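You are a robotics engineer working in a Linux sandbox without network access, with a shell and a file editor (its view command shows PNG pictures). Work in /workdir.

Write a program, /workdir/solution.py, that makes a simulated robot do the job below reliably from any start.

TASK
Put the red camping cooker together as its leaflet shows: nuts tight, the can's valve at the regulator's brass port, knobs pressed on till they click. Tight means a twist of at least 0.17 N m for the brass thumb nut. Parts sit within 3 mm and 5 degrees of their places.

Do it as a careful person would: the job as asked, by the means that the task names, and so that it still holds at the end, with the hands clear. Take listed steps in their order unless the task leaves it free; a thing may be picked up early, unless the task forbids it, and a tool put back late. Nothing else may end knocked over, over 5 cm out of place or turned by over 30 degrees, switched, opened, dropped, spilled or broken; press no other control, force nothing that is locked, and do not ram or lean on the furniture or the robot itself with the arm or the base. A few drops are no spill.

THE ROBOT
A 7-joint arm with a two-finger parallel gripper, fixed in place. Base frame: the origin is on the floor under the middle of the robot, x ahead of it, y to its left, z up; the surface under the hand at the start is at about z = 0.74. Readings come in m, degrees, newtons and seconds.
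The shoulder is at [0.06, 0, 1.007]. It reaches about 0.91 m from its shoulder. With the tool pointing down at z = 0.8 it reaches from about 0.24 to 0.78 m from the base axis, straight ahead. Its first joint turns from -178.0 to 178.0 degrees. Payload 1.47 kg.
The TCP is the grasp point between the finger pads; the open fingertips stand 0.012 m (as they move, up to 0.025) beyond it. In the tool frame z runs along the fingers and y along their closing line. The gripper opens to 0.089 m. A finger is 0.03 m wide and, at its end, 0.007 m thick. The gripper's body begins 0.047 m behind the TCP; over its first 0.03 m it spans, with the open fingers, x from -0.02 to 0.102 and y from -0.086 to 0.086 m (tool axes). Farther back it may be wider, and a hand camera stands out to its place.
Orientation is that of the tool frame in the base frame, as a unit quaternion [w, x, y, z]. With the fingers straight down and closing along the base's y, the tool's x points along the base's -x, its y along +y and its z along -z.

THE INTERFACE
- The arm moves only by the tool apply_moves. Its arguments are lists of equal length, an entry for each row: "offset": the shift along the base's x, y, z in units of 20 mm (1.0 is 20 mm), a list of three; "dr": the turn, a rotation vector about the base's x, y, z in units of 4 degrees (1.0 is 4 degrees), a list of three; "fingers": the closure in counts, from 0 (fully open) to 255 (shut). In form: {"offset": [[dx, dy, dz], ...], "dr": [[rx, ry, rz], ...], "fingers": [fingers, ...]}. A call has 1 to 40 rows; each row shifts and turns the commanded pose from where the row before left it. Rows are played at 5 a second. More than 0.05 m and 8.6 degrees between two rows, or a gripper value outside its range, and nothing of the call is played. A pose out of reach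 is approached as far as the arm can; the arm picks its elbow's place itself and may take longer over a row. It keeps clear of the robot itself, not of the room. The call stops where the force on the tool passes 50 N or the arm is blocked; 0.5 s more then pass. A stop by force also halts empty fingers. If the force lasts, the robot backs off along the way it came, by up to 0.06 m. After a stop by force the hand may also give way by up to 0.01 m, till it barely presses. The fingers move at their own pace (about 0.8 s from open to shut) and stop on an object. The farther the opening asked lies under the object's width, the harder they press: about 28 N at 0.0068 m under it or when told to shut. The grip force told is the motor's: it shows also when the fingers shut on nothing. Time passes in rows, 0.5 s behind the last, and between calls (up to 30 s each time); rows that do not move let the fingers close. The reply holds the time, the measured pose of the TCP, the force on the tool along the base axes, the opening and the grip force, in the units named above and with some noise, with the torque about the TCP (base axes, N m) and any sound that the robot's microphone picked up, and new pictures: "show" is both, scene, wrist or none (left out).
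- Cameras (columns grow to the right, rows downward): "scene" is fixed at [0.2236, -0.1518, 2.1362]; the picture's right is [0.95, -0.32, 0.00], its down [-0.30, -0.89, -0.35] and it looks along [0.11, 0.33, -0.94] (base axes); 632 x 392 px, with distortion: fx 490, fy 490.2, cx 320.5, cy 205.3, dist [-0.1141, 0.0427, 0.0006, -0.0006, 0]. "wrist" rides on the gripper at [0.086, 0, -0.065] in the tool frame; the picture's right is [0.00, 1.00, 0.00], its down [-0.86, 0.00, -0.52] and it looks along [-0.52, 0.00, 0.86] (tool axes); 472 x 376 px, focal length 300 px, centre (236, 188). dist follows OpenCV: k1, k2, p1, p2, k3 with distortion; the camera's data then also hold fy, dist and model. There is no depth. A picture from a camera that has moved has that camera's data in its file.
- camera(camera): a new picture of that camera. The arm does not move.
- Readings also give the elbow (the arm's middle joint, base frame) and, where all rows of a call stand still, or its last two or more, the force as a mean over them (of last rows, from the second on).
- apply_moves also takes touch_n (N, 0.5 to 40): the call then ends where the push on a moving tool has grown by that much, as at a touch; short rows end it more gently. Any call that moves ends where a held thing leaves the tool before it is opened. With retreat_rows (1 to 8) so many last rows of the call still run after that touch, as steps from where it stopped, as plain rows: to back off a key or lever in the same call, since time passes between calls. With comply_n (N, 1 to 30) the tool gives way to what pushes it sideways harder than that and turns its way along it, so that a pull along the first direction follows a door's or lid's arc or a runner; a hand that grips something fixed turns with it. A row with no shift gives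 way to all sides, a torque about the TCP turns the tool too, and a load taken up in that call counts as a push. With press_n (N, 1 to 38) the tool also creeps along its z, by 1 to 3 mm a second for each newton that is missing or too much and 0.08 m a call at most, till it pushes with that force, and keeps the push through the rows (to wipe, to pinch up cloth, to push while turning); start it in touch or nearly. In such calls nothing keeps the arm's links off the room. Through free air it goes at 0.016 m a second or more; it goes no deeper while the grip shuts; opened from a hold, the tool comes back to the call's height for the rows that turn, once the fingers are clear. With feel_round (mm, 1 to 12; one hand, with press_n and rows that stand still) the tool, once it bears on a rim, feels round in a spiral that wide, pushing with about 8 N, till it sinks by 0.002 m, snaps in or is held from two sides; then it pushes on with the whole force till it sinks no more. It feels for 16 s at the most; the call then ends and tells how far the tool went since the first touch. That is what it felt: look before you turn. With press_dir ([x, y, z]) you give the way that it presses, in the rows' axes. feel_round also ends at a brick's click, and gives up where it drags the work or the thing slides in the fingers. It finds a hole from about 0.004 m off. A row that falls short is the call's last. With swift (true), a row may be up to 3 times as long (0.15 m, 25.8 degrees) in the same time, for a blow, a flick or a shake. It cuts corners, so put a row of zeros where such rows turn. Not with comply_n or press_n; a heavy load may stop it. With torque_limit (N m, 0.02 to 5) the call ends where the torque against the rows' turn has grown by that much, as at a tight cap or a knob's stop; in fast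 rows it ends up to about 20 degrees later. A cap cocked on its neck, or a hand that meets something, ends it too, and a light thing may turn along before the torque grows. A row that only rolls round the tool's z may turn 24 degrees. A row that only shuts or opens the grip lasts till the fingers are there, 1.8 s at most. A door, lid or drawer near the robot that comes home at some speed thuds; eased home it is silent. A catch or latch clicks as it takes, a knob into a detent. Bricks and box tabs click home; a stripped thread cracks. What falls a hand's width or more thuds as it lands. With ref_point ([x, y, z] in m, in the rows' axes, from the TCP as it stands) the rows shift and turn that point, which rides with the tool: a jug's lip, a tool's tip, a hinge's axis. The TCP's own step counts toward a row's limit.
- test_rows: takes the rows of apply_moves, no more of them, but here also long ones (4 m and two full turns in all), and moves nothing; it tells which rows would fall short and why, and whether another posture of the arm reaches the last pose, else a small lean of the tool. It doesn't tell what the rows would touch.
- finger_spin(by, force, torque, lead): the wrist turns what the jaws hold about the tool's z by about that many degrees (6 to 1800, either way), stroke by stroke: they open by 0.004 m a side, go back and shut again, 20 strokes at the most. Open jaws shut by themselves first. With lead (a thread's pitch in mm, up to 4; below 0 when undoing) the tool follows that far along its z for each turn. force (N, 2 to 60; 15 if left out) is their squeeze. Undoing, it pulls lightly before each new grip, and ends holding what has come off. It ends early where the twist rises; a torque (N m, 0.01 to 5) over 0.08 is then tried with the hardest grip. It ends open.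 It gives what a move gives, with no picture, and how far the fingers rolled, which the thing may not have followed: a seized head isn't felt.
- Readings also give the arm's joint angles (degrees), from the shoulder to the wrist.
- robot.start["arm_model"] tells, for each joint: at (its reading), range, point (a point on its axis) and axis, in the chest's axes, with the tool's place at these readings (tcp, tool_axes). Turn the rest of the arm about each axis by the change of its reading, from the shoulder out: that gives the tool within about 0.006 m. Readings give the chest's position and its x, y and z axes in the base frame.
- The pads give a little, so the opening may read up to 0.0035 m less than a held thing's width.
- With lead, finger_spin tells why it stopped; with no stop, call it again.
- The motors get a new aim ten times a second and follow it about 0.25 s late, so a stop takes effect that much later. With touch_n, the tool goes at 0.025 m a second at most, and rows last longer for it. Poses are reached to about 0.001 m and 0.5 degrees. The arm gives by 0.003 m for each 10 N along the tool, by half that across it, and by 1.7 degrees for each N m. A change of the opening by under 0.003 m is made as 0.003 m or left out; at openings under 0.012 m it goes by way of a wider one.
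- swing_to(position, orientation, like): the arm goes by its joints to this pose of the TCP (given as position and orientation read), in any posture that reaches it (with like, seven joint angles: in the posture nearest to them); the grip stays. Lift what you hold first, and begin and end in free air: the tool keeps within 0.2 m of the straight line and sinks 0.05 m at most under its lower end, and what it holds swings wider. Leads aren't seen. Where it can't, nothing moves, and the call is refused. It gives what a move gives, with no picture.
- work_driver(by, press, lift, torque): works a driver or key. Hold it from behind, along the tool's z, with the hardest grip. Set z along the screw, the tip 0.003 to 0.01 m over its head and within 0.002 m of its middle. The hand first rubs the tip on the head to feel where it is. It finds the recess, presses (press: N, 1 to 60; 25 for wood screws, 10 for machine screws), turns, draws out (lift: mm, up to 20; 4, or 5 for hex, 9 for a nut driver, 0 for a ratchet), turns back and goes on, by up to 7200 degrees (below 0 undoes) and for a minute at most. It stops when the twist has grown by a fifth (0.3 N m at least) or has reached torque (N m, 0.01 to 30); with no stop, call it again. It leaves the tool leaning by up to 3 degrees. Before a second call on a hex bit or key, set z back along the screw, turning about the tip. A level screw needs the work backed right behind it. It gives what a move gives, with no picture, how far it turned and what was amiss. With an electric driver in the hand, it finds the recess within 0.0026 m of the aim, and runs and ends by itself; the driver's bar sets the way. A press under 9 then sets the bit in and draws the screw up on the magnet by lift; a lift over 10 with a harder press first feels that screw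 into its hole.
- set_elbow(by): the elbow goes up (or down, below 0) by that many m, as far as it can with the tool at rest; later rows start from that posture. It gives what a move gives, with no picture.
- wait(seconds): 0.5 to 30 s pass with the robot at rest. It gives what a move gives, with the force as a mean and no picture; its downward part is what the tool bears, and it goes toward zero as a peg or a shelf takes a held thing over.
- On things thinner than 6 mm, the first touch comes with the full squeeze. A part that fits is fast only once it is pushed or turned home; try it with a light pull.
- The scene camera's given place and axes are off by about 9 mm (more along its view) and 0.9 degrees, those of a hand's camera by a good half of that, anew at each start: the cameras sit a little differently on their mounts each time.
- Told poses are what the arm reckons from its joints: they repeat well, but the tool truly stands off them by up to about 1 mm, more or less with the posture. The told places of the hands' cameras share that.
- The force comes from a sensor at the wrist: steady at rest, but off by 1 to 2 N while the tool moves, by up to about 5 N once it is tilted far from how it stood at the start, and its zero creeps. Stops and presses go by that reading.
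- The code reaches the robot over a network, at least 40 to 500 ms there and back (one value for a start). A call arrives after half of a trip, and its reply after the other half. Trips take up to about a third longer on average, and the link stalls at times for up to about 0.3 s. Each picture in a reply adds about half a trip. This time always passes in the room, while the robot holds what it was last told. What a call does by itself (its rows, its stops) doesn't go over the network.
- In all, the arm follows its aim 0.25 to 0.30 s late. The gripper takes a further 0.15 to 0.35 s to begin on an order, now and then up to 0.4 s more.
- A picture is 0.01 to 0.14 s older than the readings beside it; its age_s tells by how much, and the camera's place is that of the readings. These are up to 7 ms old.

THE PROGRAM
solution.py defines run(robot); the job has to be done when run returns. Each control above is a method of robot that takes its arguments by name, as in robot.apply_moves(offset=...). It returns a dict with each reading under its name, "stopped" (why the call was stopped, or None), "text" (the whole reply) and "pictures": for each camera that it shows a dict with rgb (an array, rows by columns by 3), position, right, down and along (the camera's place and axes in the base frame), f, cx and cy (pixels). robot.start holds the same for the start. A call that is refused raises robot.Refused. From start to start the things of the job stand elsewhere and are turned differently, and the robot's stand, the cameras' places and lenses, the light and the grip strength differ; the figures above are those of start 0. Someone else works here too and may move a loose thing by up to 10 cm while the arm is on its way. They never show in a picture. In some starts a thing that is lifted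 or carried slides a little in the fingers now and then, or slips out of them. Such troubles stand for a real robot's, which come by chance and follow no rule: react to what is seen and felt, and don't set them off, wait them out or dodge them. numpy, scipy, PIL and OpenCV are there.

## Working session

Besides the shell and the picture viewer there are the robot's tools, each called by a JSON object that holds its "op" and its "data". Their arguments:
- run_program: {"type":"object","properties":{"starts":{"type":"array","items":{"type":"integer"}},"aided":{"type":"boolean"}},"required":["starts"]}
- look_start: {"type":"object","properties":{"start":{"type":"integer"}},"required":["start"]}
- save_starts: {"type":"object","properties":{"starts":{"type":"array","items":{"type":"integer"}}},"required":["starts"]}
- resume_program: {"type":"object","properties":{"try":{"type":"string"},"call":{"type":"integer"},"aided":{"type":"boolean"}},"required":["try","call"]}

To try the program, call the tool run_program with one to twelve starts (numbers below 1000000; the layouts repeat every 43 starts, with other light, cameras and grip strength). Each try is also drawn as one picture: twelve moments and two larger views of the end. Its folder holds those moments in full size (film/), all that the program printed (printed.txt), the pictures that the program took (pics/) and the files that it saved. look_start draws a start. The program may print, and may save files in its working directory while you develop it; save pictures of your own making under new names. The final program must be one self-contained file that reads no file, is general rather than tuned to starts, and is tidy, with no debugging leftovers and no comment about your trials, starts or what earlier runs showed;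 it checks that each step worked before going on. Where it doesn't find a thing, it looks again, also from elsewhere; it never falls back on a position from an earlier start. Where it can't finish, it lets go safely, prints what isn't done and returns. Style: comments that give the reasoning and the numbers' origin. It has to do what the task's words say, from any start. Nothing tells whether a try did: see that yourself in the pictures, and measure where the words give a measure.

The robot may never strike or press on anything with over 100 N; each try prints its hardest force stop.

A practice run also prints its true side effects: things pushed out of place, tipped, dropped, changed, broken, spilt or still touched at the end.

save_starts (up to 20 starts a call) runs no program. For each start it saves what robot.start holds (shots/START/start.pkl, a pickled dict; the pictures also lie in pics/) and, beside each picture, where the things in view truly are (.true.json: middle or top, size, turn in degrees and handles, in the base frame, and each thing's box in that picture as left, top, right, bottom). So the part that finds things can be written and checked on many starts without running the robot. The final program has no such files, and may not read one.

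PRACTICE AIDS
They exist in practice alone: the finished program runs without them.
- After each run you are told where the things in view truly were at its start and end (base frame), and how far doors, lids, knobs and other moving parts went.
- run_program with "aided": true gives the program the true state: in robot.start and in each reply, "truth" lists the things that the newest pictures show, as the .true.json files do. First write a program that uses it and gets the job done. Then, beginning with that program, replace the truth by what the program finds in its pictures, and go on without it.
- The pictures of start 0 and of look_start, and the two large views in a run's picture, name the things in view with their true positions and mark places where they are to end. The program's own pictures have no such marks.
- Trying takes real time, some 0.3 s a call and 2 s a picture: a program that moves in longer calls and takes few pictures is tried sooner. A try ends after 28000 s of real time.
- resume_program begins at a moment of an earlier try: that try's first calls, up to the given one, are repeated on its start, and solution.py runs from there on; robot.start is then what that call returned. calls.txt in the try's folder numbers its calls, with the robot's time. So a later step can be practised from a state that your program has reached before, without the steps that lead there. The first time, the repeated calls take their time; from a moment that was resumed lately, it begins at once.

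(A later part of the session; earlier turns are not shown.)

View /workdir/v/a.png

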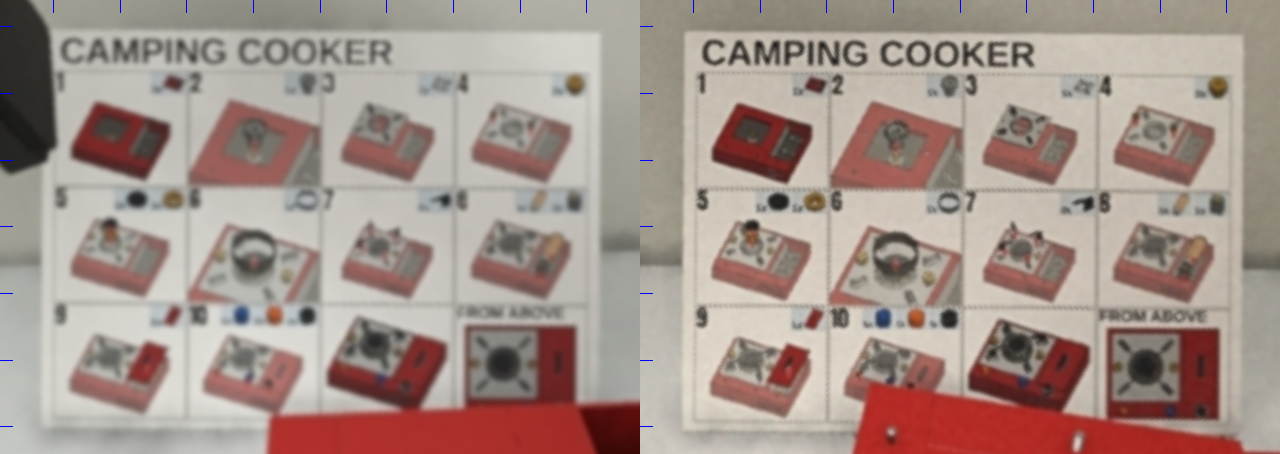

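```bash
cd /workdir && cat build.sh && wc -l dev/p*.py && ls runs | tail -20
```

```text
#!/bin/bash
# ./build.sh: dev build with notes;  ./build.sh final: without them;  other args: extra dev files
cd /workdir
if [ "$1" = final ]; then cat dev/p?_*.py | grep -vE '^\s*note\(' > solution.py; else cat dev/p?_*.py dev/x_dev.py "$@" > solution.py; fi
   14 dev/p0_head.py
   62 dev/p1_geom.py
  116 dev/p2_shape.py
  274 dev/p3_parts.py
  236 dev/p4_vision.py
  148 dev/p5_arm.py
  285 dev/p6_room.py
  142 dev/p7_search.py
  266 dev/p8_job.py
  292 dev/p9_work.py
 1835 total
027_start60
027_start62
027_start64
027_start66
027_start67
027_start68
027_start69
027_start71
027_start72
027_start73
028_start67
029_start67
030_start67
031_start64
032_start11
032_start27
032_start64
032_start66
032_start71
032_start72
```

```bash
cd /workdir && cat dev/p8_job.py
```

```text
# ---------------------------------------------------------------- knowing where things are

SURE = 0.5                  # merit from which a sighting counts; chance matches stay under it
# Big things first, so that no small one is found in the details of a big one.
WANTED = (DRIP_PLATE, COVER, RACK, CAN, GUARD, BURNER, BURNER_TOP, FLAME_RING, REGULATOR, BLACK, BLUE, ORANGE, NUT, NUT)


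class Scout:
    """Carries the camera about and keeps the room up to date."""

    def __init__(self, robot):
        self.robot = robot
        self.arm = Arm(robot)
        self.room = Room(self.arm)
        self.cooker = None
        self.held, self.grip = None, None       # the thing in the hand, and its pose in the tool frame

    def travel(self, goal, swivel=0):
        load = self.held and (self.held.kind.shape, self.grip)
        for choice in sorted(SWIVELS, key=lambda s: abs(s - swivel)):
            try:
                for joints in self.room.route(goal, choice, self.held, load):
                    self.arm.swing(joints)
            except NoWay:
                continue
            if self.arm.move(goal, still=1):
                raise Trouble(f"the arm was stopped on its way: {self.arm.reply['stopped']}")
            return
        raise NoWay("the arm found no clear way to a pose")

    def visit(self, goals):
        """A view from the first of these tool poses that the hand can get to with room to spare."""
        joints, margins = self.arm.solve(goals)
        cloud = self.room.cloud(self.held)
        for goal, q, margin in zip(goals, joints, margins):
            if margin > 3 and self.room.clearance(q, self.arm.gap, cloud) > 20:
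                try:
                    self.travel(goal)
                except NoWay:
                    continue
                return [self.arm.look()]
        return []

    def gaze(self, target, offset, roll=0.0):
        """A view of the target from this offset, or from nearer the base if that is out of reach."""
        eye = target + offset
        inward = -np.r_[eye[:2], 0] / np.linalg.norm(eye[:2])
        return self.visit([aim(eye + pull * inward, target, roll) for pull in (0, 50, -50, 100, -100, 150, 220, 300)])

    def close_up(self, target, sides, distance=200):
        """A slanting view of the target from one of these sides (headings), the steeper the better."""
        goals = []
        for slant, side in itertools.product((31, 15, 45, 60), sides):
            eye = target + carry(turn("z", side) @ turn("y", slant), (0, 0, distance))
            goals += [aim(eye, target, side - heading(eye) + roll) for roll in (0, 180, 90, -90)]
        return self.visit(sorted(goals, key=lambda goal: lean_of(goal) // 10))

    def find_cooker(self):
        """Look where the scene camera shows red, and failing that all along the front."""
        picture = self.robot.start["pictures"]["scene"]
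        guesses = [reddest_spot(View(picture, camera_pose(picture)))]
        guesses += [carry(turn("z", a), (520, 0, TABLE + DECK)) for a in (0, 40, -25, 70)]
        for guess in (g for g in guesses if g is not None):
            # The hand may start close to a wall, so it turns away from there before it unfolds.
            self.arm.swing(folded(heading(guess), self.arm.joints[6]))
            for _ in range(2):
                views = self.gaze(guess, carry(turn("z", heading(guess)), (450, 0, TABLE + 480)) - guess)
                if not views:
                    break
                # Till it is calibrated, the camera may be 15 mm nearer or farther than is stated.
                plan = Plan(views, upright(*guess[:2], TABLE), 350, 350)
                pose, merit = max((sighting(plan, COOKER, shift(0, 0, z), []) for z in span(16, 8)), key=lambda f: f[1])
                note("cooker", unscrew(pose), merit)
                if merit > 0.58:
                    return raised(pose, TABLE - pose[2, 3])
                guess = reddest_spot(views[0])
                if guess is None:
                    break
        raise Trouble("the cooker was not found")

    def calibrate_camera(self):
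        """Find the cooker, and with it how the hand camera truly sits; gives the views taken."""
        for _ in range(3):
            pose, views = self.find_cooker(), []
            self.cooker = Thing(COOKER, pose, mounted=True)
            self.room.things = [self.cooker]
            middle = carry(pose, (0, 0, DECK))
            for roll, slant in ((0, 0), (90, 0), (90, 31), (0, 31), (-90, 31), (-90, 0)):
                offset = carry(turn("z", heading(middle) + roll) @ turn("y", slant), (0, 0, 320))
                views += self.gaze(middle, offset, roll)
            mount, self.cooker.pose, found = calibrate(views, self.arm.mount, pose)
            note("mount", unscrew(inverse(MOUNT) @ mount), unscrew(self.cooker.pose), len(views), found)
            if len(views) >= 4 and found > 0.82:
                self.arm.mount = mount
                return views
        raise Trouble("the views of the cooker do not agree")

    def overview(self):
        """Views of the whole table.  The hand stays near the cooker, away from any wall."""
        frame = upright(*self.cooker.pose[:2, 3], TABLE, heading(self.cooker.pose[:3, 3]))
        views = []
        for ahead, left in ((-1, -1), (1, -1), (1, 0), (1, 1), (-1, 1), (-1, 0)):
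            target = carry(frame, (-20 + 130 * ahead, 290 * left, 0))
            views += self.gaze(target, carry(frame, (-40 + 80 * ahead, 220 * left, 420)) - target)
        return views

    def comb(self):
        """Nearer views of the table, tile by tile."""
        tiles = [(x, y) for x in (-330, -110, 110, 330) for y in (-260, -60, 140) if y < 0 or abs(x) > 200]
        return [view for x, y in tiles for view in self.gaze(carry(self.room.table, (x, y, 0)), (0, 0, 330))]

    def find_leaflet(self):
        """It stands behind the cooker, in the arm's way.  Being pale, it is only told by its whole outline."""
        table, views = self.room.table, []
        for places in ((-110, 70), (-20, -200, 160)):
            for x in places:
                target = carry(table, (x / 2, 210, 110))
                views += self.gaze(target, carry(table, (x, -130, 450)) - target, 180)
            plan = Plan(views, table @ shift(0, TABLE_Y / 2, 0), TABLE_X, TABLE_Y / 2, [self.cooker])
            pose, merit = sighting(plan, LEAFLET, np.eye(4), [self.cooker], range(-20, 21, 2))
            note("leaflet", unscrew(inverse(table) @ pose), merit)
            note("views", views)
            if merit > SURE:
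                self.room.things.append(Thing(LEAFLET, pose))
                return
        raise Trouble("the leaflet was not found")

    def survey(self):
        """Find the table, the leaflet and every part; parts that stay unfound are sought when they are due."""
        views = self.calibrate_camera()
        room, cooker = self.room, self.cooker
        frame = upright(*cooker.pose[:2, 3], TABLE, heading(cooker.pose[:3, 3]) - 90)
        for _ in range(2):
            views += self.overview()
            table, merit = sighting(Plan(views, frame, 720, 620, [cooker]), TABLE_TOP, np.eye(4), [], range(-90, 90, 2))
            note("table", unscrew(table), merit)
            if merit > 0.55:
                break
        else:
            raise Trouble("the edges of the table were not found")
        room.set_table(table)
        self.find_leaflet()
        missing = self.identify(views, WANTED)
        if missing:
            self.identify(self.comb(), missing)

    def identify(self, views, kinds, frame=None, half=(TABLE_X + 25, TABLE_Y + 25), fallen=False):
        """Add to the room the things of these kinds that the views show; gives the kinds not found."""
        room, missing = self.room, []
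        hiders = [t for t in room.things if t.kind in (COOKER, LEAFLET)]
        plan = Plan(views, room.table if frame is None else frame, *half, hiders)
        for kind in kinds:
            # The holder is sought together with the pan arms in it.
            stale = [t for t in room.things if kind is RACK and t.kind in (RACK, PAN_ARM) and not t.mounted]
            known = [t for t in room.things if not (t.lost or t in stale or t.kind is CAN_REST)]
            rests = [shift(0, 0, z) for z in {0, kind.stand}] + [kind.lying(fall) for fall in kind.falls if fallen]
            pose, merit = max((sighting(plan, kind, rest, known) for rest in rests), key=lambda f: f[1])
            new = [Thing(kind, pose)]
            if kind is RACK:
                new, merit = self.racked(views, pose, known)
            elif kind is CAN and not any(t.kind is CAN_REST for t in room.things):
                room.things.append(Thing(CAN_REST, raised(pose, TABLE - pose[2, 3])))
            note("found", kind, pose, merit)
            if merit > SURE:
                for old in [t for t in room.things if t.kind is kind and t.lost][:1]:
                    stale.append(old)
                    new[0].tried = old.tried
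                room.things = [t for t in room.things if t not in stale] + new
            else:
                missing.append(kind)
        return missing

    def racked(self, views, pose, known):
        """The holder, which may point either way, with the pan arms still in it; and their merit."""
        options, due = [], len(SLOTS) - sum(t.kind is PAN_ARM for t in known)
        for rack in (pose, pose @ turn("z", 180)):
            fits = [sharpen(views, PAN_ARM, rack @ slot, 2, hiding(known, rack)) for slot in SLOTS]
            merits = np.array([merit for _, merit in fits])
            note("racked", 100 * merits)
            filled = sorted(i for i in np.argsort(-merits)[:due] if merits[i] >= 0.6 * abs(merits.max())) or [0]
            arms = [Thing(PAN_ARM, fits[i][0]) for i in filled]
            options.append(([Thing(RACK, rack)] + arms, 1.5 * merits[filled].mean()))   # a third of their edges is black on black
        return max(options, key=lambda option: option[1])

    def seek(self, kind):
        """A loose thing of this kind.  One that is lost is sought round its last place, then everywhere."""
        for attempt in range(4):
            due = [t for t in self.room.things if t.kind is kind and not t.mounted]
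            lost = [t for t in due if t.lost]
            if due and not lost:
                return due[0]
            if attempt == 3:
                raise Stuck(f"the {kind.name} was not found")
            self.arm.fingers(OPEN)
            if lost and attempt == 0:
                spot = np.r_[lost[0].pose[:2, 3], TABLE]
                views, area = self.gaze(spot, (0, 0, 330)), (shift(spot), (200, 200))
                for side in (90, -90):
                    views += self.close_up(spot, [heading(spot) + side, heading(spot) + 1.6 * side], 300)
            else:
                views, area = self.comb() + (self.overview() if attempt == 2 else []), ()
            if views and self.identify(views, [kind], *area, fallen=True) and kind is PAN_ARM:
                self.identify(views, [RACK], *area)

    def in_sight(self, thing, view):
        """Whether the view shows enough of the thing's edges to judge by."""
        blockers = hiding([t for t in self.room.things if t is not thing], thing.pose)
        return len(view.edges(thing.kind.shape, thing.pose, blockers)[0]) > 15

    def refit(self, thing, views, reach, spread):
        """Fit a thing that is within reach mm of its pose; gives the share of its edges found."""
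        shape = thing.kind.shape
        blockers = hiding([t for t in self.room.things if t is not thing], thing.pose)
        poses = nearby(thing.pose, reach, 1.0, (0,) if thing.kind.is_round(thing.pose) else span(reach / 2, 2))
        pose, found = fit(views, shape, poses[sweep(views, shape, poses, blockers).argmax()], spread, blockers)
        note("refit", thing, pose, found, views, blockers)
        thing.pose = pose
        return found

    def assembly(self):
        """The cooker with what is on it, as one shape.  Small parts have too much play to lend their edges."""
        whole = Shape()
        for thing in self.room.things:
            if thing.mounted:
                whole.include(thing.kind.shape, inverse(self.cooker.pose) @ thing.pose, thing.kind.shape.radius > 80)
        return whole

    def move_assembly(self, pose):
        change = pose @ inverse(self.cooker.pose)
        for thing in self.room.things:
            if thing.mounted:
                thing.pose = change @ thing.pose

    def refit_cooker(self, views, newcomer=None):
        """Fit the cooker to views from where the hand works, so that the arm's own error there cancels.

        One close view tells its turn less well than that is known already.  But it is light, and
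        pushing a part in may have shifted and turned it.
        """
        whole = self.assembly()
        blockers = [(newcomer.kind.shape, newcomer.pose) if newcomer else (self.held.kind.shape, views[0].tool @ self.grip)]
        pose, found = fit(views, whole, self.cooker.pose, level(1, 0.3 * (len(views) > 1), 0.7), blockers)
        shifted = best_of(views, whole, nearby(pose, 8, 1, span(2, 0.5)), blockers)
        if not np.allclose(shifted, pose):
            note("SHIFTED", unscrew(inverse(pose) @ shifted), found)
            pose, found = fit(views, whole, shifted, level(1, 0.5, 0.7), blockers)
        note("refit", self.cooker, pose, found, views, blockers)
        if found > 0.35:
            self.move_assembly(pose)
        elif not newcomer:
            self.cooker.lost = True
            raise Trouble("the cooker is not where it was")

    def refind_cooker(self):
        whole, middle = Kind(COOKER.name, self.assembly(), "red"), carry(self.cooker.pose, (0, 0, DECK))
        views = [view for x in (-90, 90) for view in self.gaze(middle, carry(self.cooker.pose, (x, -90, 450)) - middle)]
        if views:
            pose, merit = sighting(Plan(views, self.cooker.pose, 330, 330), whole, np.eye(4), [], range(-44, 45, 2))
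            note("cooker again", unscrew(inverse(self.cooker.pose) @ pose), merit)
            if merit > SURE:
                self.move_assembly(pose)
                self.cooker.lost = False
                return
        raise Trouble("the cooker was not found again")
```

```bash
cd /workdir && cat dev/p0_head.py dev/p1_geom.py dev/p2_shape.py dev/p3_parts.py
```

```text
"""Assemble the red camping cooker in the order of its leaflet.

Lengths are in mm and angles in degrees; metres appear only where the robot is spoken to.
Poses are 4x4 matrices.  The dimensions of the things were measured on calibrated close-up
pictures; where the things stand is found anew from the cameras each time.
"""
import itertools
from dataclasses import dataclass, field
from functools import cache, cached_property, partial

import cv2
import numpy as np
from scipy.spatial import cKDTree
from scipy.spatial.transform import Rotation


# ---------------------------------------------------------------- geometry

inverse = np.linalg.inv


def turn(axis, degrees):
    """4x4 rotation about 'x', 'y' or 'z'."""
    c, s = np.cos(np.radians(degrees)), np.sin(np.radians(degrees))
    i, j = {"x": (1, 2), "y": (2, 0), "z": (0, 1)}[axis]
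    m = np.eye(4)
    m[i, i], m[i, j], m[j, i], m[j, j] = c, -s, s, c
    return m


def shift(x, y=None, z=None):
    m = np.eye(4)
    m[:3, 3] = x if y is None else (x, y, z)
    return m


def upright(x, y, z, yaw=0.0):
    return shift(x, y, z) @ turn("z", yaw)


def screw(six):
    """Pose from a shift (mm) and a rotation vector (degrees)."""
    m = shift(six[:3])
    m[:3, :3] = cv2.Rodrigues(np.radians(np.asarray(six[3:], float)))[0]
    return m


def unscrew(pose):
    return np.r_[pose[:3, 3], Rotation.from_matrix(pose[:3, :3]).as_rotvec(degrees=True)]


def carry(pose, points):
    return np.asarray(points, float) @ pose[:3, :3].T + pose[:3, 3]


def wrap(degrees, period=360.0):
    return (degrees + period / 2) % period - period / 2


def heading(vector):
    return float(np.degrees(np.arctan2(vector[1], vector[0])))


def lean_of(pose):
    """Angle between the pose's z axis and the vertical, whichever way up."""
    return float(np.degrees(np.arccos(min(1.0, abs(pose[2, 2])))))


def raised(pose, by):
    return shift(0, 0, by) @ pose


def span(reach, step):
    """Values from -reach to reach, step apart, with 0 among them."""
    n = int(reach / step)
    return np.arange(-n, n + 1) * float(step)


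class Shape:
    """A thing in its own frame: solids that hide, and edges that pictures show."""

    def __init__(self, spacing=2.0):
        self.spacing = spacing
        self.solids = []        # (frame, low corner, high corner, radius or None, +1 or -1 for a hole)
        self.barrels = []       # (frame, radius, z0, z1): their outline depends on the eye
        self.points = np.zeros((0, 3))
        self.tangents = np.zeros((0, 3))

    def add(self, points, tangents, frame):
        self.points = np.vstack([self.points, carry(frame, points)])
        self.tangents = np.vstack([self.tangents, tangents @ frame[:3, :3].T])

    def line(self, a, b, frame=np.eye(4)):
        a, b = np.array(a, float), np.array(b, float)
        length = np.linalg.norm(b - a)
        n = max(1, round(length / self.spacing))
        self.add(a + np.outer((np.arange(n) + 0.5) / n, b - a), np.tile((b - a) / length, (n, 1)), frame)

    def loop(self, corners, frame=np.eye(4)):
        for a, b in zip(corners, corners[1:] + corners[:1]):
            self.line(a, b, frame)

    def rectangle(self, x0, x1, y0, y1, z, frame=np.eye(4)):
        self.loop([(x0, y0, z), (x1, y0, z), (x1, y1, z), (x0, y1, z)], frame)

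    def circle(self, r, z, frame=np.eye(4)):
        a = np.linspace(0, 2 * np.pi, max(12, round(2 * np.pi * r / self.spacing)), endpoint=False)
        self.add(np.c_[r * np.cos(a), r * np.sin(a), 0 * a + z], np.c_[-np.sin(a), np.cos(a), 0 * a], frame)

    def block(self, x0, x1, y0, y1, z0, z1, frame=np.eye(4), sign=1, edges="top foot side"):
        self.solids.append((frame, np.array([x0, y0, z0], float), np.array([x1, y1, z1], float), None, sign))
        for name, z in (("foot", z0), ("top", z1)):
            if name in edges:
                self.rectangle(x0, x1, y0, y1, z, frame)
        if "side" in edges:
            for x, y in ((x0, y0), (x1, y0), (x1, y1), (x0, y1)):
                self.line((x, y, z0), (x, y, z1), frame)

    def drum(self, r, z0, z1, frame=np.eye(4), sign=1, edges="top foot side"):
        self.solids.append((frame, np.array([-r, -r, z0], float), np.array([r, r, z1], float), r, sign))
        for name, z in (("foot", z0), ("top", z1)):
            if name in edges:
                self.circle(r, z, frame)
        if "side" in edges:
            self.barrels.append((frame, r, z0, z1))

    def include(self, other, pose, with_edges=True):
        self.solids += [(pose @ frame, *sizes) for frame, *sizes in other.solids]
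        if with_edges:
            self.add(other.points, other.tangents, pose)
            self.barrels += [(pose @ frame, *sizes) for frame, *sizes in other.barrels]

    def hides(self, points, eye):
        """Which of the points have more than a graze of material between them and the eye."""
        material = np.zeros(len(points))
        for frame, low, high, r, sign in self.solids:
            back = inverse(frame)
            p = carry(back, points)
            d = carry(back, eye) - p
            length = np.linalg.norm(d, axis=1)
            d = d / length[:, None] + 1e-9
            a, b = (low - p) / d, (high - p) / d
            enter = np.maximum(np.minimum(a, b).max(1), 0)
            leave = np.minimum(np.maximum(a, b).min(1), length)
            if r is not None:
                dd, pd = (d[:, :2] ** 2).sum(1), (p[:, :2] * d[:, :2]).sum(1)
                root = np.sqrt(np.maximum(pd ** 2 - dd * ((p[:, :2] ** 2).sum(1) - r * r), 0))
                enter, leave = np.maximum(enter, (-pd - root) / dd), np.minimum(leave, (-pd + root) / dd)
            material += sign * np.maximum(leave - enter, 0)
        return material > 0.5

    def edges(self, eye):
        """Points and tangents of the edges and outlines that an eye at this place sees."""
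        outline = Shape(self.spacing)
        for frame, r, z0, z1 in self.barrels:
            e = carry(inverse(frame), eye)
            if np.hypot(e[0], e[1]) > 1.2 * r:
                for side in (-1, 1):
                    a = np.arctan2(e[1], e[0]) + side * np.arccos(r / np.hypot(e[0], e[1]))
                    outline.line((r * np.cos(a), r * np.sin(a), z0), (r * np.cos(a), r * np.sin(a), z1), frame)
        points = np.vstack([self.points, outline.points])
        tangents = np.vstack([self.tangents, outline.tangents])
        seen = ~self.hides(points, eye)
        return points[seen], tangents[seen]

    @cached_property
    def radius(self):
        return float(np.hypot(self.points[:, 0], self.points[:, 1]).max())

    @cached_property
    def box(self):
        return np.array([self.skin.min(0), self.skin.max(0)])

    @cached_property
    def skin(self):
        """Points all over the surface, 5 mm apart, to keep the hand away from."""
        faces = [self.points]
        for frame, low, high, r, sign in self.solids:
            axes = [np.linspace(a, b, int((b - a) / 5) + 2) for a, b in zip(low, high)]
            p = np.stack(np.meshgrid(*axes, indexing="ij"), -1).reshape(-1, 3)
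            p = p[((p == low) | (p == high)).any(1)]
            if r is not None:
                p[:, :2] *= np.minimum(1, r / (np.hypot(p[:, 0], p[:, 1]) + 1e-9))[:, None]
            if sign > 0:
                faces.append(carry(frame, p))
        points = np.vstack(faces)
        for frame, low, high, r, sign in self.solids:
            if sign < 0:
                p = carry(inverse(frame), points)
                hollow = ((p > low + (0.1, 0.1, -0.1)) & (p < high - (0.1, 0.1, -0.1))).all(1)
                points = points[~(hollow & (r is None or np.hypot(p[:, 0], p[:, 1]) < r - 0.1))]
        return points


# ---------------------------------------------------------------- the things
# Each frame lies in the middle of the thing's underside, z up.  The cooker's x runs to the
# right and its y to the rear as seen from the knobs.

TABLE = 740.0                           # as the task states it
TABLE_X, TABLE_Y = 450.0, 350.0         # half its width and depth
DECK = 76.0                             # top of the cooker's body
JET = (-45.0, 17.0)
STUD_TOP, STUD_X = 89.0, 73.0           # the studs stand either side of the jet
STEM_TOP, STEM_Y = 86.0, -96.0
STEM_X = {"orange spark button": -100.0, "blue lock knob": 20.0, "black gas knob": 100.0}
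BAY_X, BAY_Y, BAY_FLOOR = 99.5, 20.5, 9.0
POCKET_Y, POCKET_FLOOR = -51.0, 12.0
PLATE = 3.0                             # thickness of the drip plate
SOCKET_R, SOCKET_TOP = 80.0, 17.0
DIAGONALS = (45, 135, 225, 315)
PORT_Y, PORT_Z = 17.0, 34.0             # the face of the regulator's brass port
CAN_R, CAN_HALF = 25.35, 68.5
ALONG_Y = turn("x", -90)                # lays a drum's axis along y


def cooker_shape():
    s = Shape(3.0)
    s.block(-145, 145, -118, 118, 4, DECK, edges="top")
    s.block(-101, 11, -39, 73, BAY_FLOOR, DECK, sign=-1, edges="top")
    # The bay's outer walls are so thin that their inner edges would be confused with the outer.
    s.block(57, 142, -74, 115, BAY_FLOOR, DECK, sign=-1, edges="")
    s.line((57, -74, DECK), (57, 115, DECK))
    s.line((57, -74, DECK), (142, -74, DECK))
    s.spacing = 1.5
    s.drum(18, BAY_FLOOR, 30, shift(*JET, 0), edges="top")
    s.drum(7.8, 30, 48, shift(*JET, 0), edges="side")
    for x in (-STUD_X, STUD_X):
        s.drum(2.9, DECK, STUD_TOP, shift(JET[0] + x, JET[1], 0), edges="side")
    for x in STEM_X.values():
        s.drum(2.9, DECK, STEM_TOP, shift(x, STEM_Y, 0), edges="side")
    for x, y in itertools.product((-27.5, 27.5), (15, 80)):     # the tips of the can's cradles
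        s.block(-3.5, 3.5, -5, 5, BAY_FLOOR, 34.5, shift(BAY_X + x, y, 0), edges="top")
    return s


def burner_shape():
    s = Shape()
    s.drum(16, 0, 41.5, edges="foot side")
    s.drum(27, 41.5, 54.3)
    s.drum(20.5, 47.3, 54.3, sign=-1, edges="foot")
    s.circle(21.6, 54.3)
    s.drum(8.3, 0, 47.3, sign=-1)
    return s


def stud_holes_shape():
    s = Shape(1.0)
    for x in (-STUD_X, STUD_X):
        s.drum(4.1, 0, PLATE, shift(x, 0, 0), sign=-1, edges="top")
    return s


def plate_shape():
    s = Shape(2.5)
    s.block(-88, 88, -88, 88, 0, PLATE, edges="top")
    s.drum(42, PLATE, 15.2, edges="top foot")
    s.drum(39, 0, 15.2, sign=-1, edges="top")
    s.include(stud_holes_shape(), np.eye(4))
    for angle in DIAGONALS:
        s.block(SOCKET_R - 16.5, SOCKET_R + 16.5, -6.4, 6.4, PLATE, SOCKET_TOP, turn("z", angle))
    return s


def nut_shape():
    s = Shape(1.2)
    s.drum(7.6, 0, 9.3, edges="foot side")
    s.drum(12.2, 9.3, 22)
    s.drum(3, 0, 22, sign=-1)
    return s


def flame_ring_shape():
    s = Shape()
    s.drum(19.5, 0, 7.2, edges="")
    s.drum(26, 7.2, 19.2)
    s.drum(12, 0, 19.2, sign=-1, edges="foot")
    s.circle(13, 19.2)
    return s


def burner_top_shape():
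    s = Shape()
    s.drum(11.5, 0, 7, edges="")
    s.drum(28, 7, 15)
    return s


def guard_shape():
    s = Shape(3.0)
    s.drum(46, 0, 28)
    s.drum(43, 0, 28, sign=-1)
    return s


def pan_arm_shape():
    """The frame is under the foot; the nose points along -x."""
    s = Shape(1.2)
    s.block(-12, 12, -2, 2, 0, 40, edges="")
    s.block(-43, 8, -2, 2, 37, 44, edges="")
    s.block(-27, -12, -2, 2, 33.5, 37, edges="")
    profile = [(-12, 0), (12, 0), (12, 40), (8, 44), (-43, 44), (-43, 37), (-12, 30)]
    for y in (-2, 2):
        s.loop([(x, y, z) for x, z in profile])
    for x, z in profile[:-1]:
        s.line((x, -2, z), (x, 2, z))
    return s


def regulator_shape():
    s = Shape(1.5)
    s.block(-18, 18, -13, 13, 0, 54)
    s.drum(11, 13, PORT_Y, shift(0, 0, PORT_Z) @ ALONG_Y, edges="top side")
    s.loop([(-9, -8, 54), (9, -8, 54), (0, 9.5, 54)])           # the arrow points to the port
    return s


def can_shape():
    """The can lies along y with its valve at -y, as it does in the cooker."""
    s = Shape(2.5)
    axis = shift(0, 0, CAN_R) @ ALONG_Y
    s.drum(CAN_R, -42.5, 63.4, axis)
    for y in (-19, 53):                                         # borders of the label
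        s.circle(CAN_R, y, axis)
    s.drum(14, -62.5, -42.5, axis, edges="foot")
    s.drum(3.5, -CAN_HALF, -62.5, axis, edges="")
    return s


def cover_shape():
    s = Shape(3.0)
    s.block(-41, 41, -93, 93, 0, 8, edges="")                   # the lip that enters the bay
    s.block(-45, 45, -97, 97, 8, 10.2, edges="top")
    s.spacing = 1.5
    s.block(-6, 6, -29, 29, 10.2, 26)
    return s


def knob_shape(r, height):
    s = Shape(1.2)
    s.drum(r, 0, height - 2)                                    # the top 2 mm are bevelled
    s.drum(r - 2, height - 2, height, edges="")
    return s


def leaflet_shape():
    """An A3 board that leans back by 30 degrees; the frame is under the middle of its foot."""
    s = Shape(6.0)
    s.block(-210, 210, 0, 297, -4, 0, shift(0, 0, 9) @ turn("x", 60), edges="top")
    return s


def table_shape():
    """The frame's x runs to the right and its y away from the robot."""
    s = Shape(12.0)
    s.rectangle(-TABLE_X, TABLE_X, -TABLE_Y, TABLE_Y, 0)
    return s


def board_shape(half_x, y0, y1, height):
    s = Shape(3.0)
    s.block(-half_x, half_x, y0, y1, 0, height, edges="top")
    return s


ROUND = [turn("z", a) for a in range(0, 360, 15)]
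HALF_TURN = [np.eye(4), turn("z", 180)]
ROLLED = [shift(0, 0, CAN_R) @ turn("y", a) @ shift(0, 0, -CAN_R) for a in (0, 12, -12, 24, -24, 36, -36)]


SIDE, OVER = turn("y", 90), turn("y", 180)


@dataclass(frozen=True)
class Hold:
    width: float                # the opening while the thing is held
    tips: tuple                 # the point between the fingertips
    jaws: tuple = (0,)          # headings of the tool's x at which the jaws fit it


@dataclass(eq=False)
class Kind:
    name: str
    shape: Shape
    colour: str = "any"
    holds: list = field(default_factory=list)                   # the best first
    alike: list = field(default_factory=lambda: [np.eye(4)])    # turns that leave it the same
    entry: float = 0.0          # how far it slides into its place
    proud: float = 2.5          # if it stops this near its place, it is in and may be let go
    stand: float = 0.0          # height of its underside over the table while it waits
    falls: list = field(default_factory=list)                   # turns in which it can lie after a fall
    pinches: list = field(default_factory=list)                 # holds for then, by the middle of the contact

    @property
    def middle(self):
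        return (self.shape.points.min(0) + self.shape.points.max(0)) / 2

    def ground(self, pose):
        return carry(pose, self.shape.skin)[:, 2].min()

    def lying(self, fall):
        """Its pose when it lies so turned, with its middle over the origin."""
        return shift(*-carry(fall, self.middle)[:2], -self.ground(fall)) @ fall

    def is_round(self, pose):
        return self.alike is ROUND and lean_of(pose) < 30


def round_part(name, shape, colour, width, tips, pinch, entry, proud=2.5, falls=(SIDE, OVER)):
    return Kind(name, shape, colour, [Hold(width, (0, 0, tips))], ROUND, entry, proud,
                falls=list(falls), pinches=[Hold(width, (0, 0, pinch), (0, 180))])


COOKER = Kind("red camping cooker", cooker_shape(), "red")
# On its side the burner lies on the rims of its foot and its flange.
BURNER = round_part("burner body", burner_shape(), "grey", 54, 36, 48, 20, 5, (turn("y", 75), OVER))
DRIP_PLATE = Kind("steel drip plate", plate_shape(), "grey", [Hold(84, (0, 0, 4.5), tuple(range(0, 180, 15)))],
                  HALF_TURN, 13, 4)
NUT = round_part("brass thumb nut", nut_shape(), "brass", 24.4, 8, 15, 10, 7.5)
FLAME_RING = round_part("brass flame ring", flame_ring_shape(), "brass", 52, 8.5, 13, 7)
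BURNER_TOP = round_part("black burner top", burner_top_shape(), "black", 56, 4, 11, 7)
# The guard is wider than the jaws open, so it is taken by its wall; the flat inner finger
# bridges the wall's curve by 2.7 mm.
GUARD = Kind("wind guard ring", guard_shape(), "grey", [Hold(5.7, (0, 43.1, 17), (0, 180))], ROUND, 12, 5)
# A pan arm falls flat or onto its nose.  Flat, it is pinched across its foot, between socket and nose.
PAN_ARM = Kind("black pan arm", pan_arm_shape(), "black", [Hold(4, (-5, 0, 22), (0, 180))], entry=14, proud=9, stand=12,
               falls=[turn("x", 90), turn("x", -90), turn("y", -50)],
               pinches=[Hold(4, (-2, 0, 30), (0, 180)), Hold(24, (0, 0, 25), (90, 270))])
REGULATOR = Kind("gas regulator", regulator_shape(), "grey",
                 [Hold(36, (0, 0, 34), (90, 270)), Hold(30, (0, 2, 25), (0, 180))], entry=6,
                 falls=[turn("x", 90), turn("x", -90), SIDE, turn("y", -90)],
                 pinches=[Hold(36, (0, 0, 32), (90, 270)), Hold(30, (0, 2, 32), (0, 180))])
CAN = Kind("slim butane can", can_shape(), "orange",
           [Hold(2 * CAN_R, (0, y, CAN_R - 4), (90, 270)) for y in (16, 28)], ROLLED, 12, 5, stand=6)
COVER = Kind("red bay cover", cover_shape(), "red", [Hold(13.5, (0, 0, 12.5), (90, 270))], HALF_TURN, 8)
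ORANGE = round_part("orange spark button", knob_shape(11, 17), "orange", 22, 5, 11, 10, 5, [SIDE])
BLUE = round_part("blue lock knob", knob_shape(13.2, 24), "blue", 26.4, 6, 14, 10, 5, [SIDE])
BLACK = round_part("black gas knob", knob_shape(16.7, 20), "black", 33.4, 6, 11, 10, 5, [SIDE])
KNOBS = (ORANGE, BLUE, BLACK)
LEAFLET = Kind("leaflet", leaflet_shape())
TABLE_TOP = Kind("table", table_shape())
RACK = Kind("pan arm holder", board_shape(35.5, -85, 85, 12), "wood")
SLOTS = [shift(15.5, y, PAN_ARM.stand) for y in (-63, -21, 21, 63)]     # the pan arms in their holder
CAN_REST = Kind("can rest", board_shape(35, -48, 64, 14), "wood")

# The leaflet's steps: what goes where, in the frame of the thing that takes it.  As it is drawn there,
# the can's valve ends 3 mm before the regulator's port and at its height.
STEPS = [(BURNER, COOKER, shift(*JET, 30)),
         (DRIP_PLATE, COOKER, shift(*JET, DECK)),
         *[(NUT, COOKER, shift(JET[0] + x, JET[1], DECK + PLATE)) for x in (-STUD_X, STUD_X)],
         (FLAME_RING, COOKER, shift(*JET, 77.3)),
         (BURNER_TOP, COOKER, shift(*JET, 89.5)),
         (GUARD, DRIP_PLATE, shift(0, 0, PLATE)),
         *[(PAN_ARM, DRIP_PLATE, turn("z", a) @ shift(SOCKET_R, 0, PLATE)) for a in DIAGONALS],
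         (REGULATOR, COOKER, shift(BAY_X, POCKET_Y, POCKET_FLOOR)),
         (CAN, COOKER, shift(BAY_X, POCKET_Y + PORT_Y + 3 + CAN_HALF, POCKET_FLOOR + PORT_Z - CAN_R)),
         (COVER, COOKER, shift(BAY_X, BAY_Y, DECK - 8)),
         *[(knob, COOKER, shift(STEM_X[knob.name], STEM_Y, DECK)) for knob in KNOBS]]


@dataclass(eq=False)
class Thing:
    kind: Kind
    pose: np.ndarray
    mounted: bool = False
    lost: bool = False          # it is no longer known to be at its pose
    tried: list = field(default_factory=list)       # poses of the hand on it so far; a retry prefers others
```

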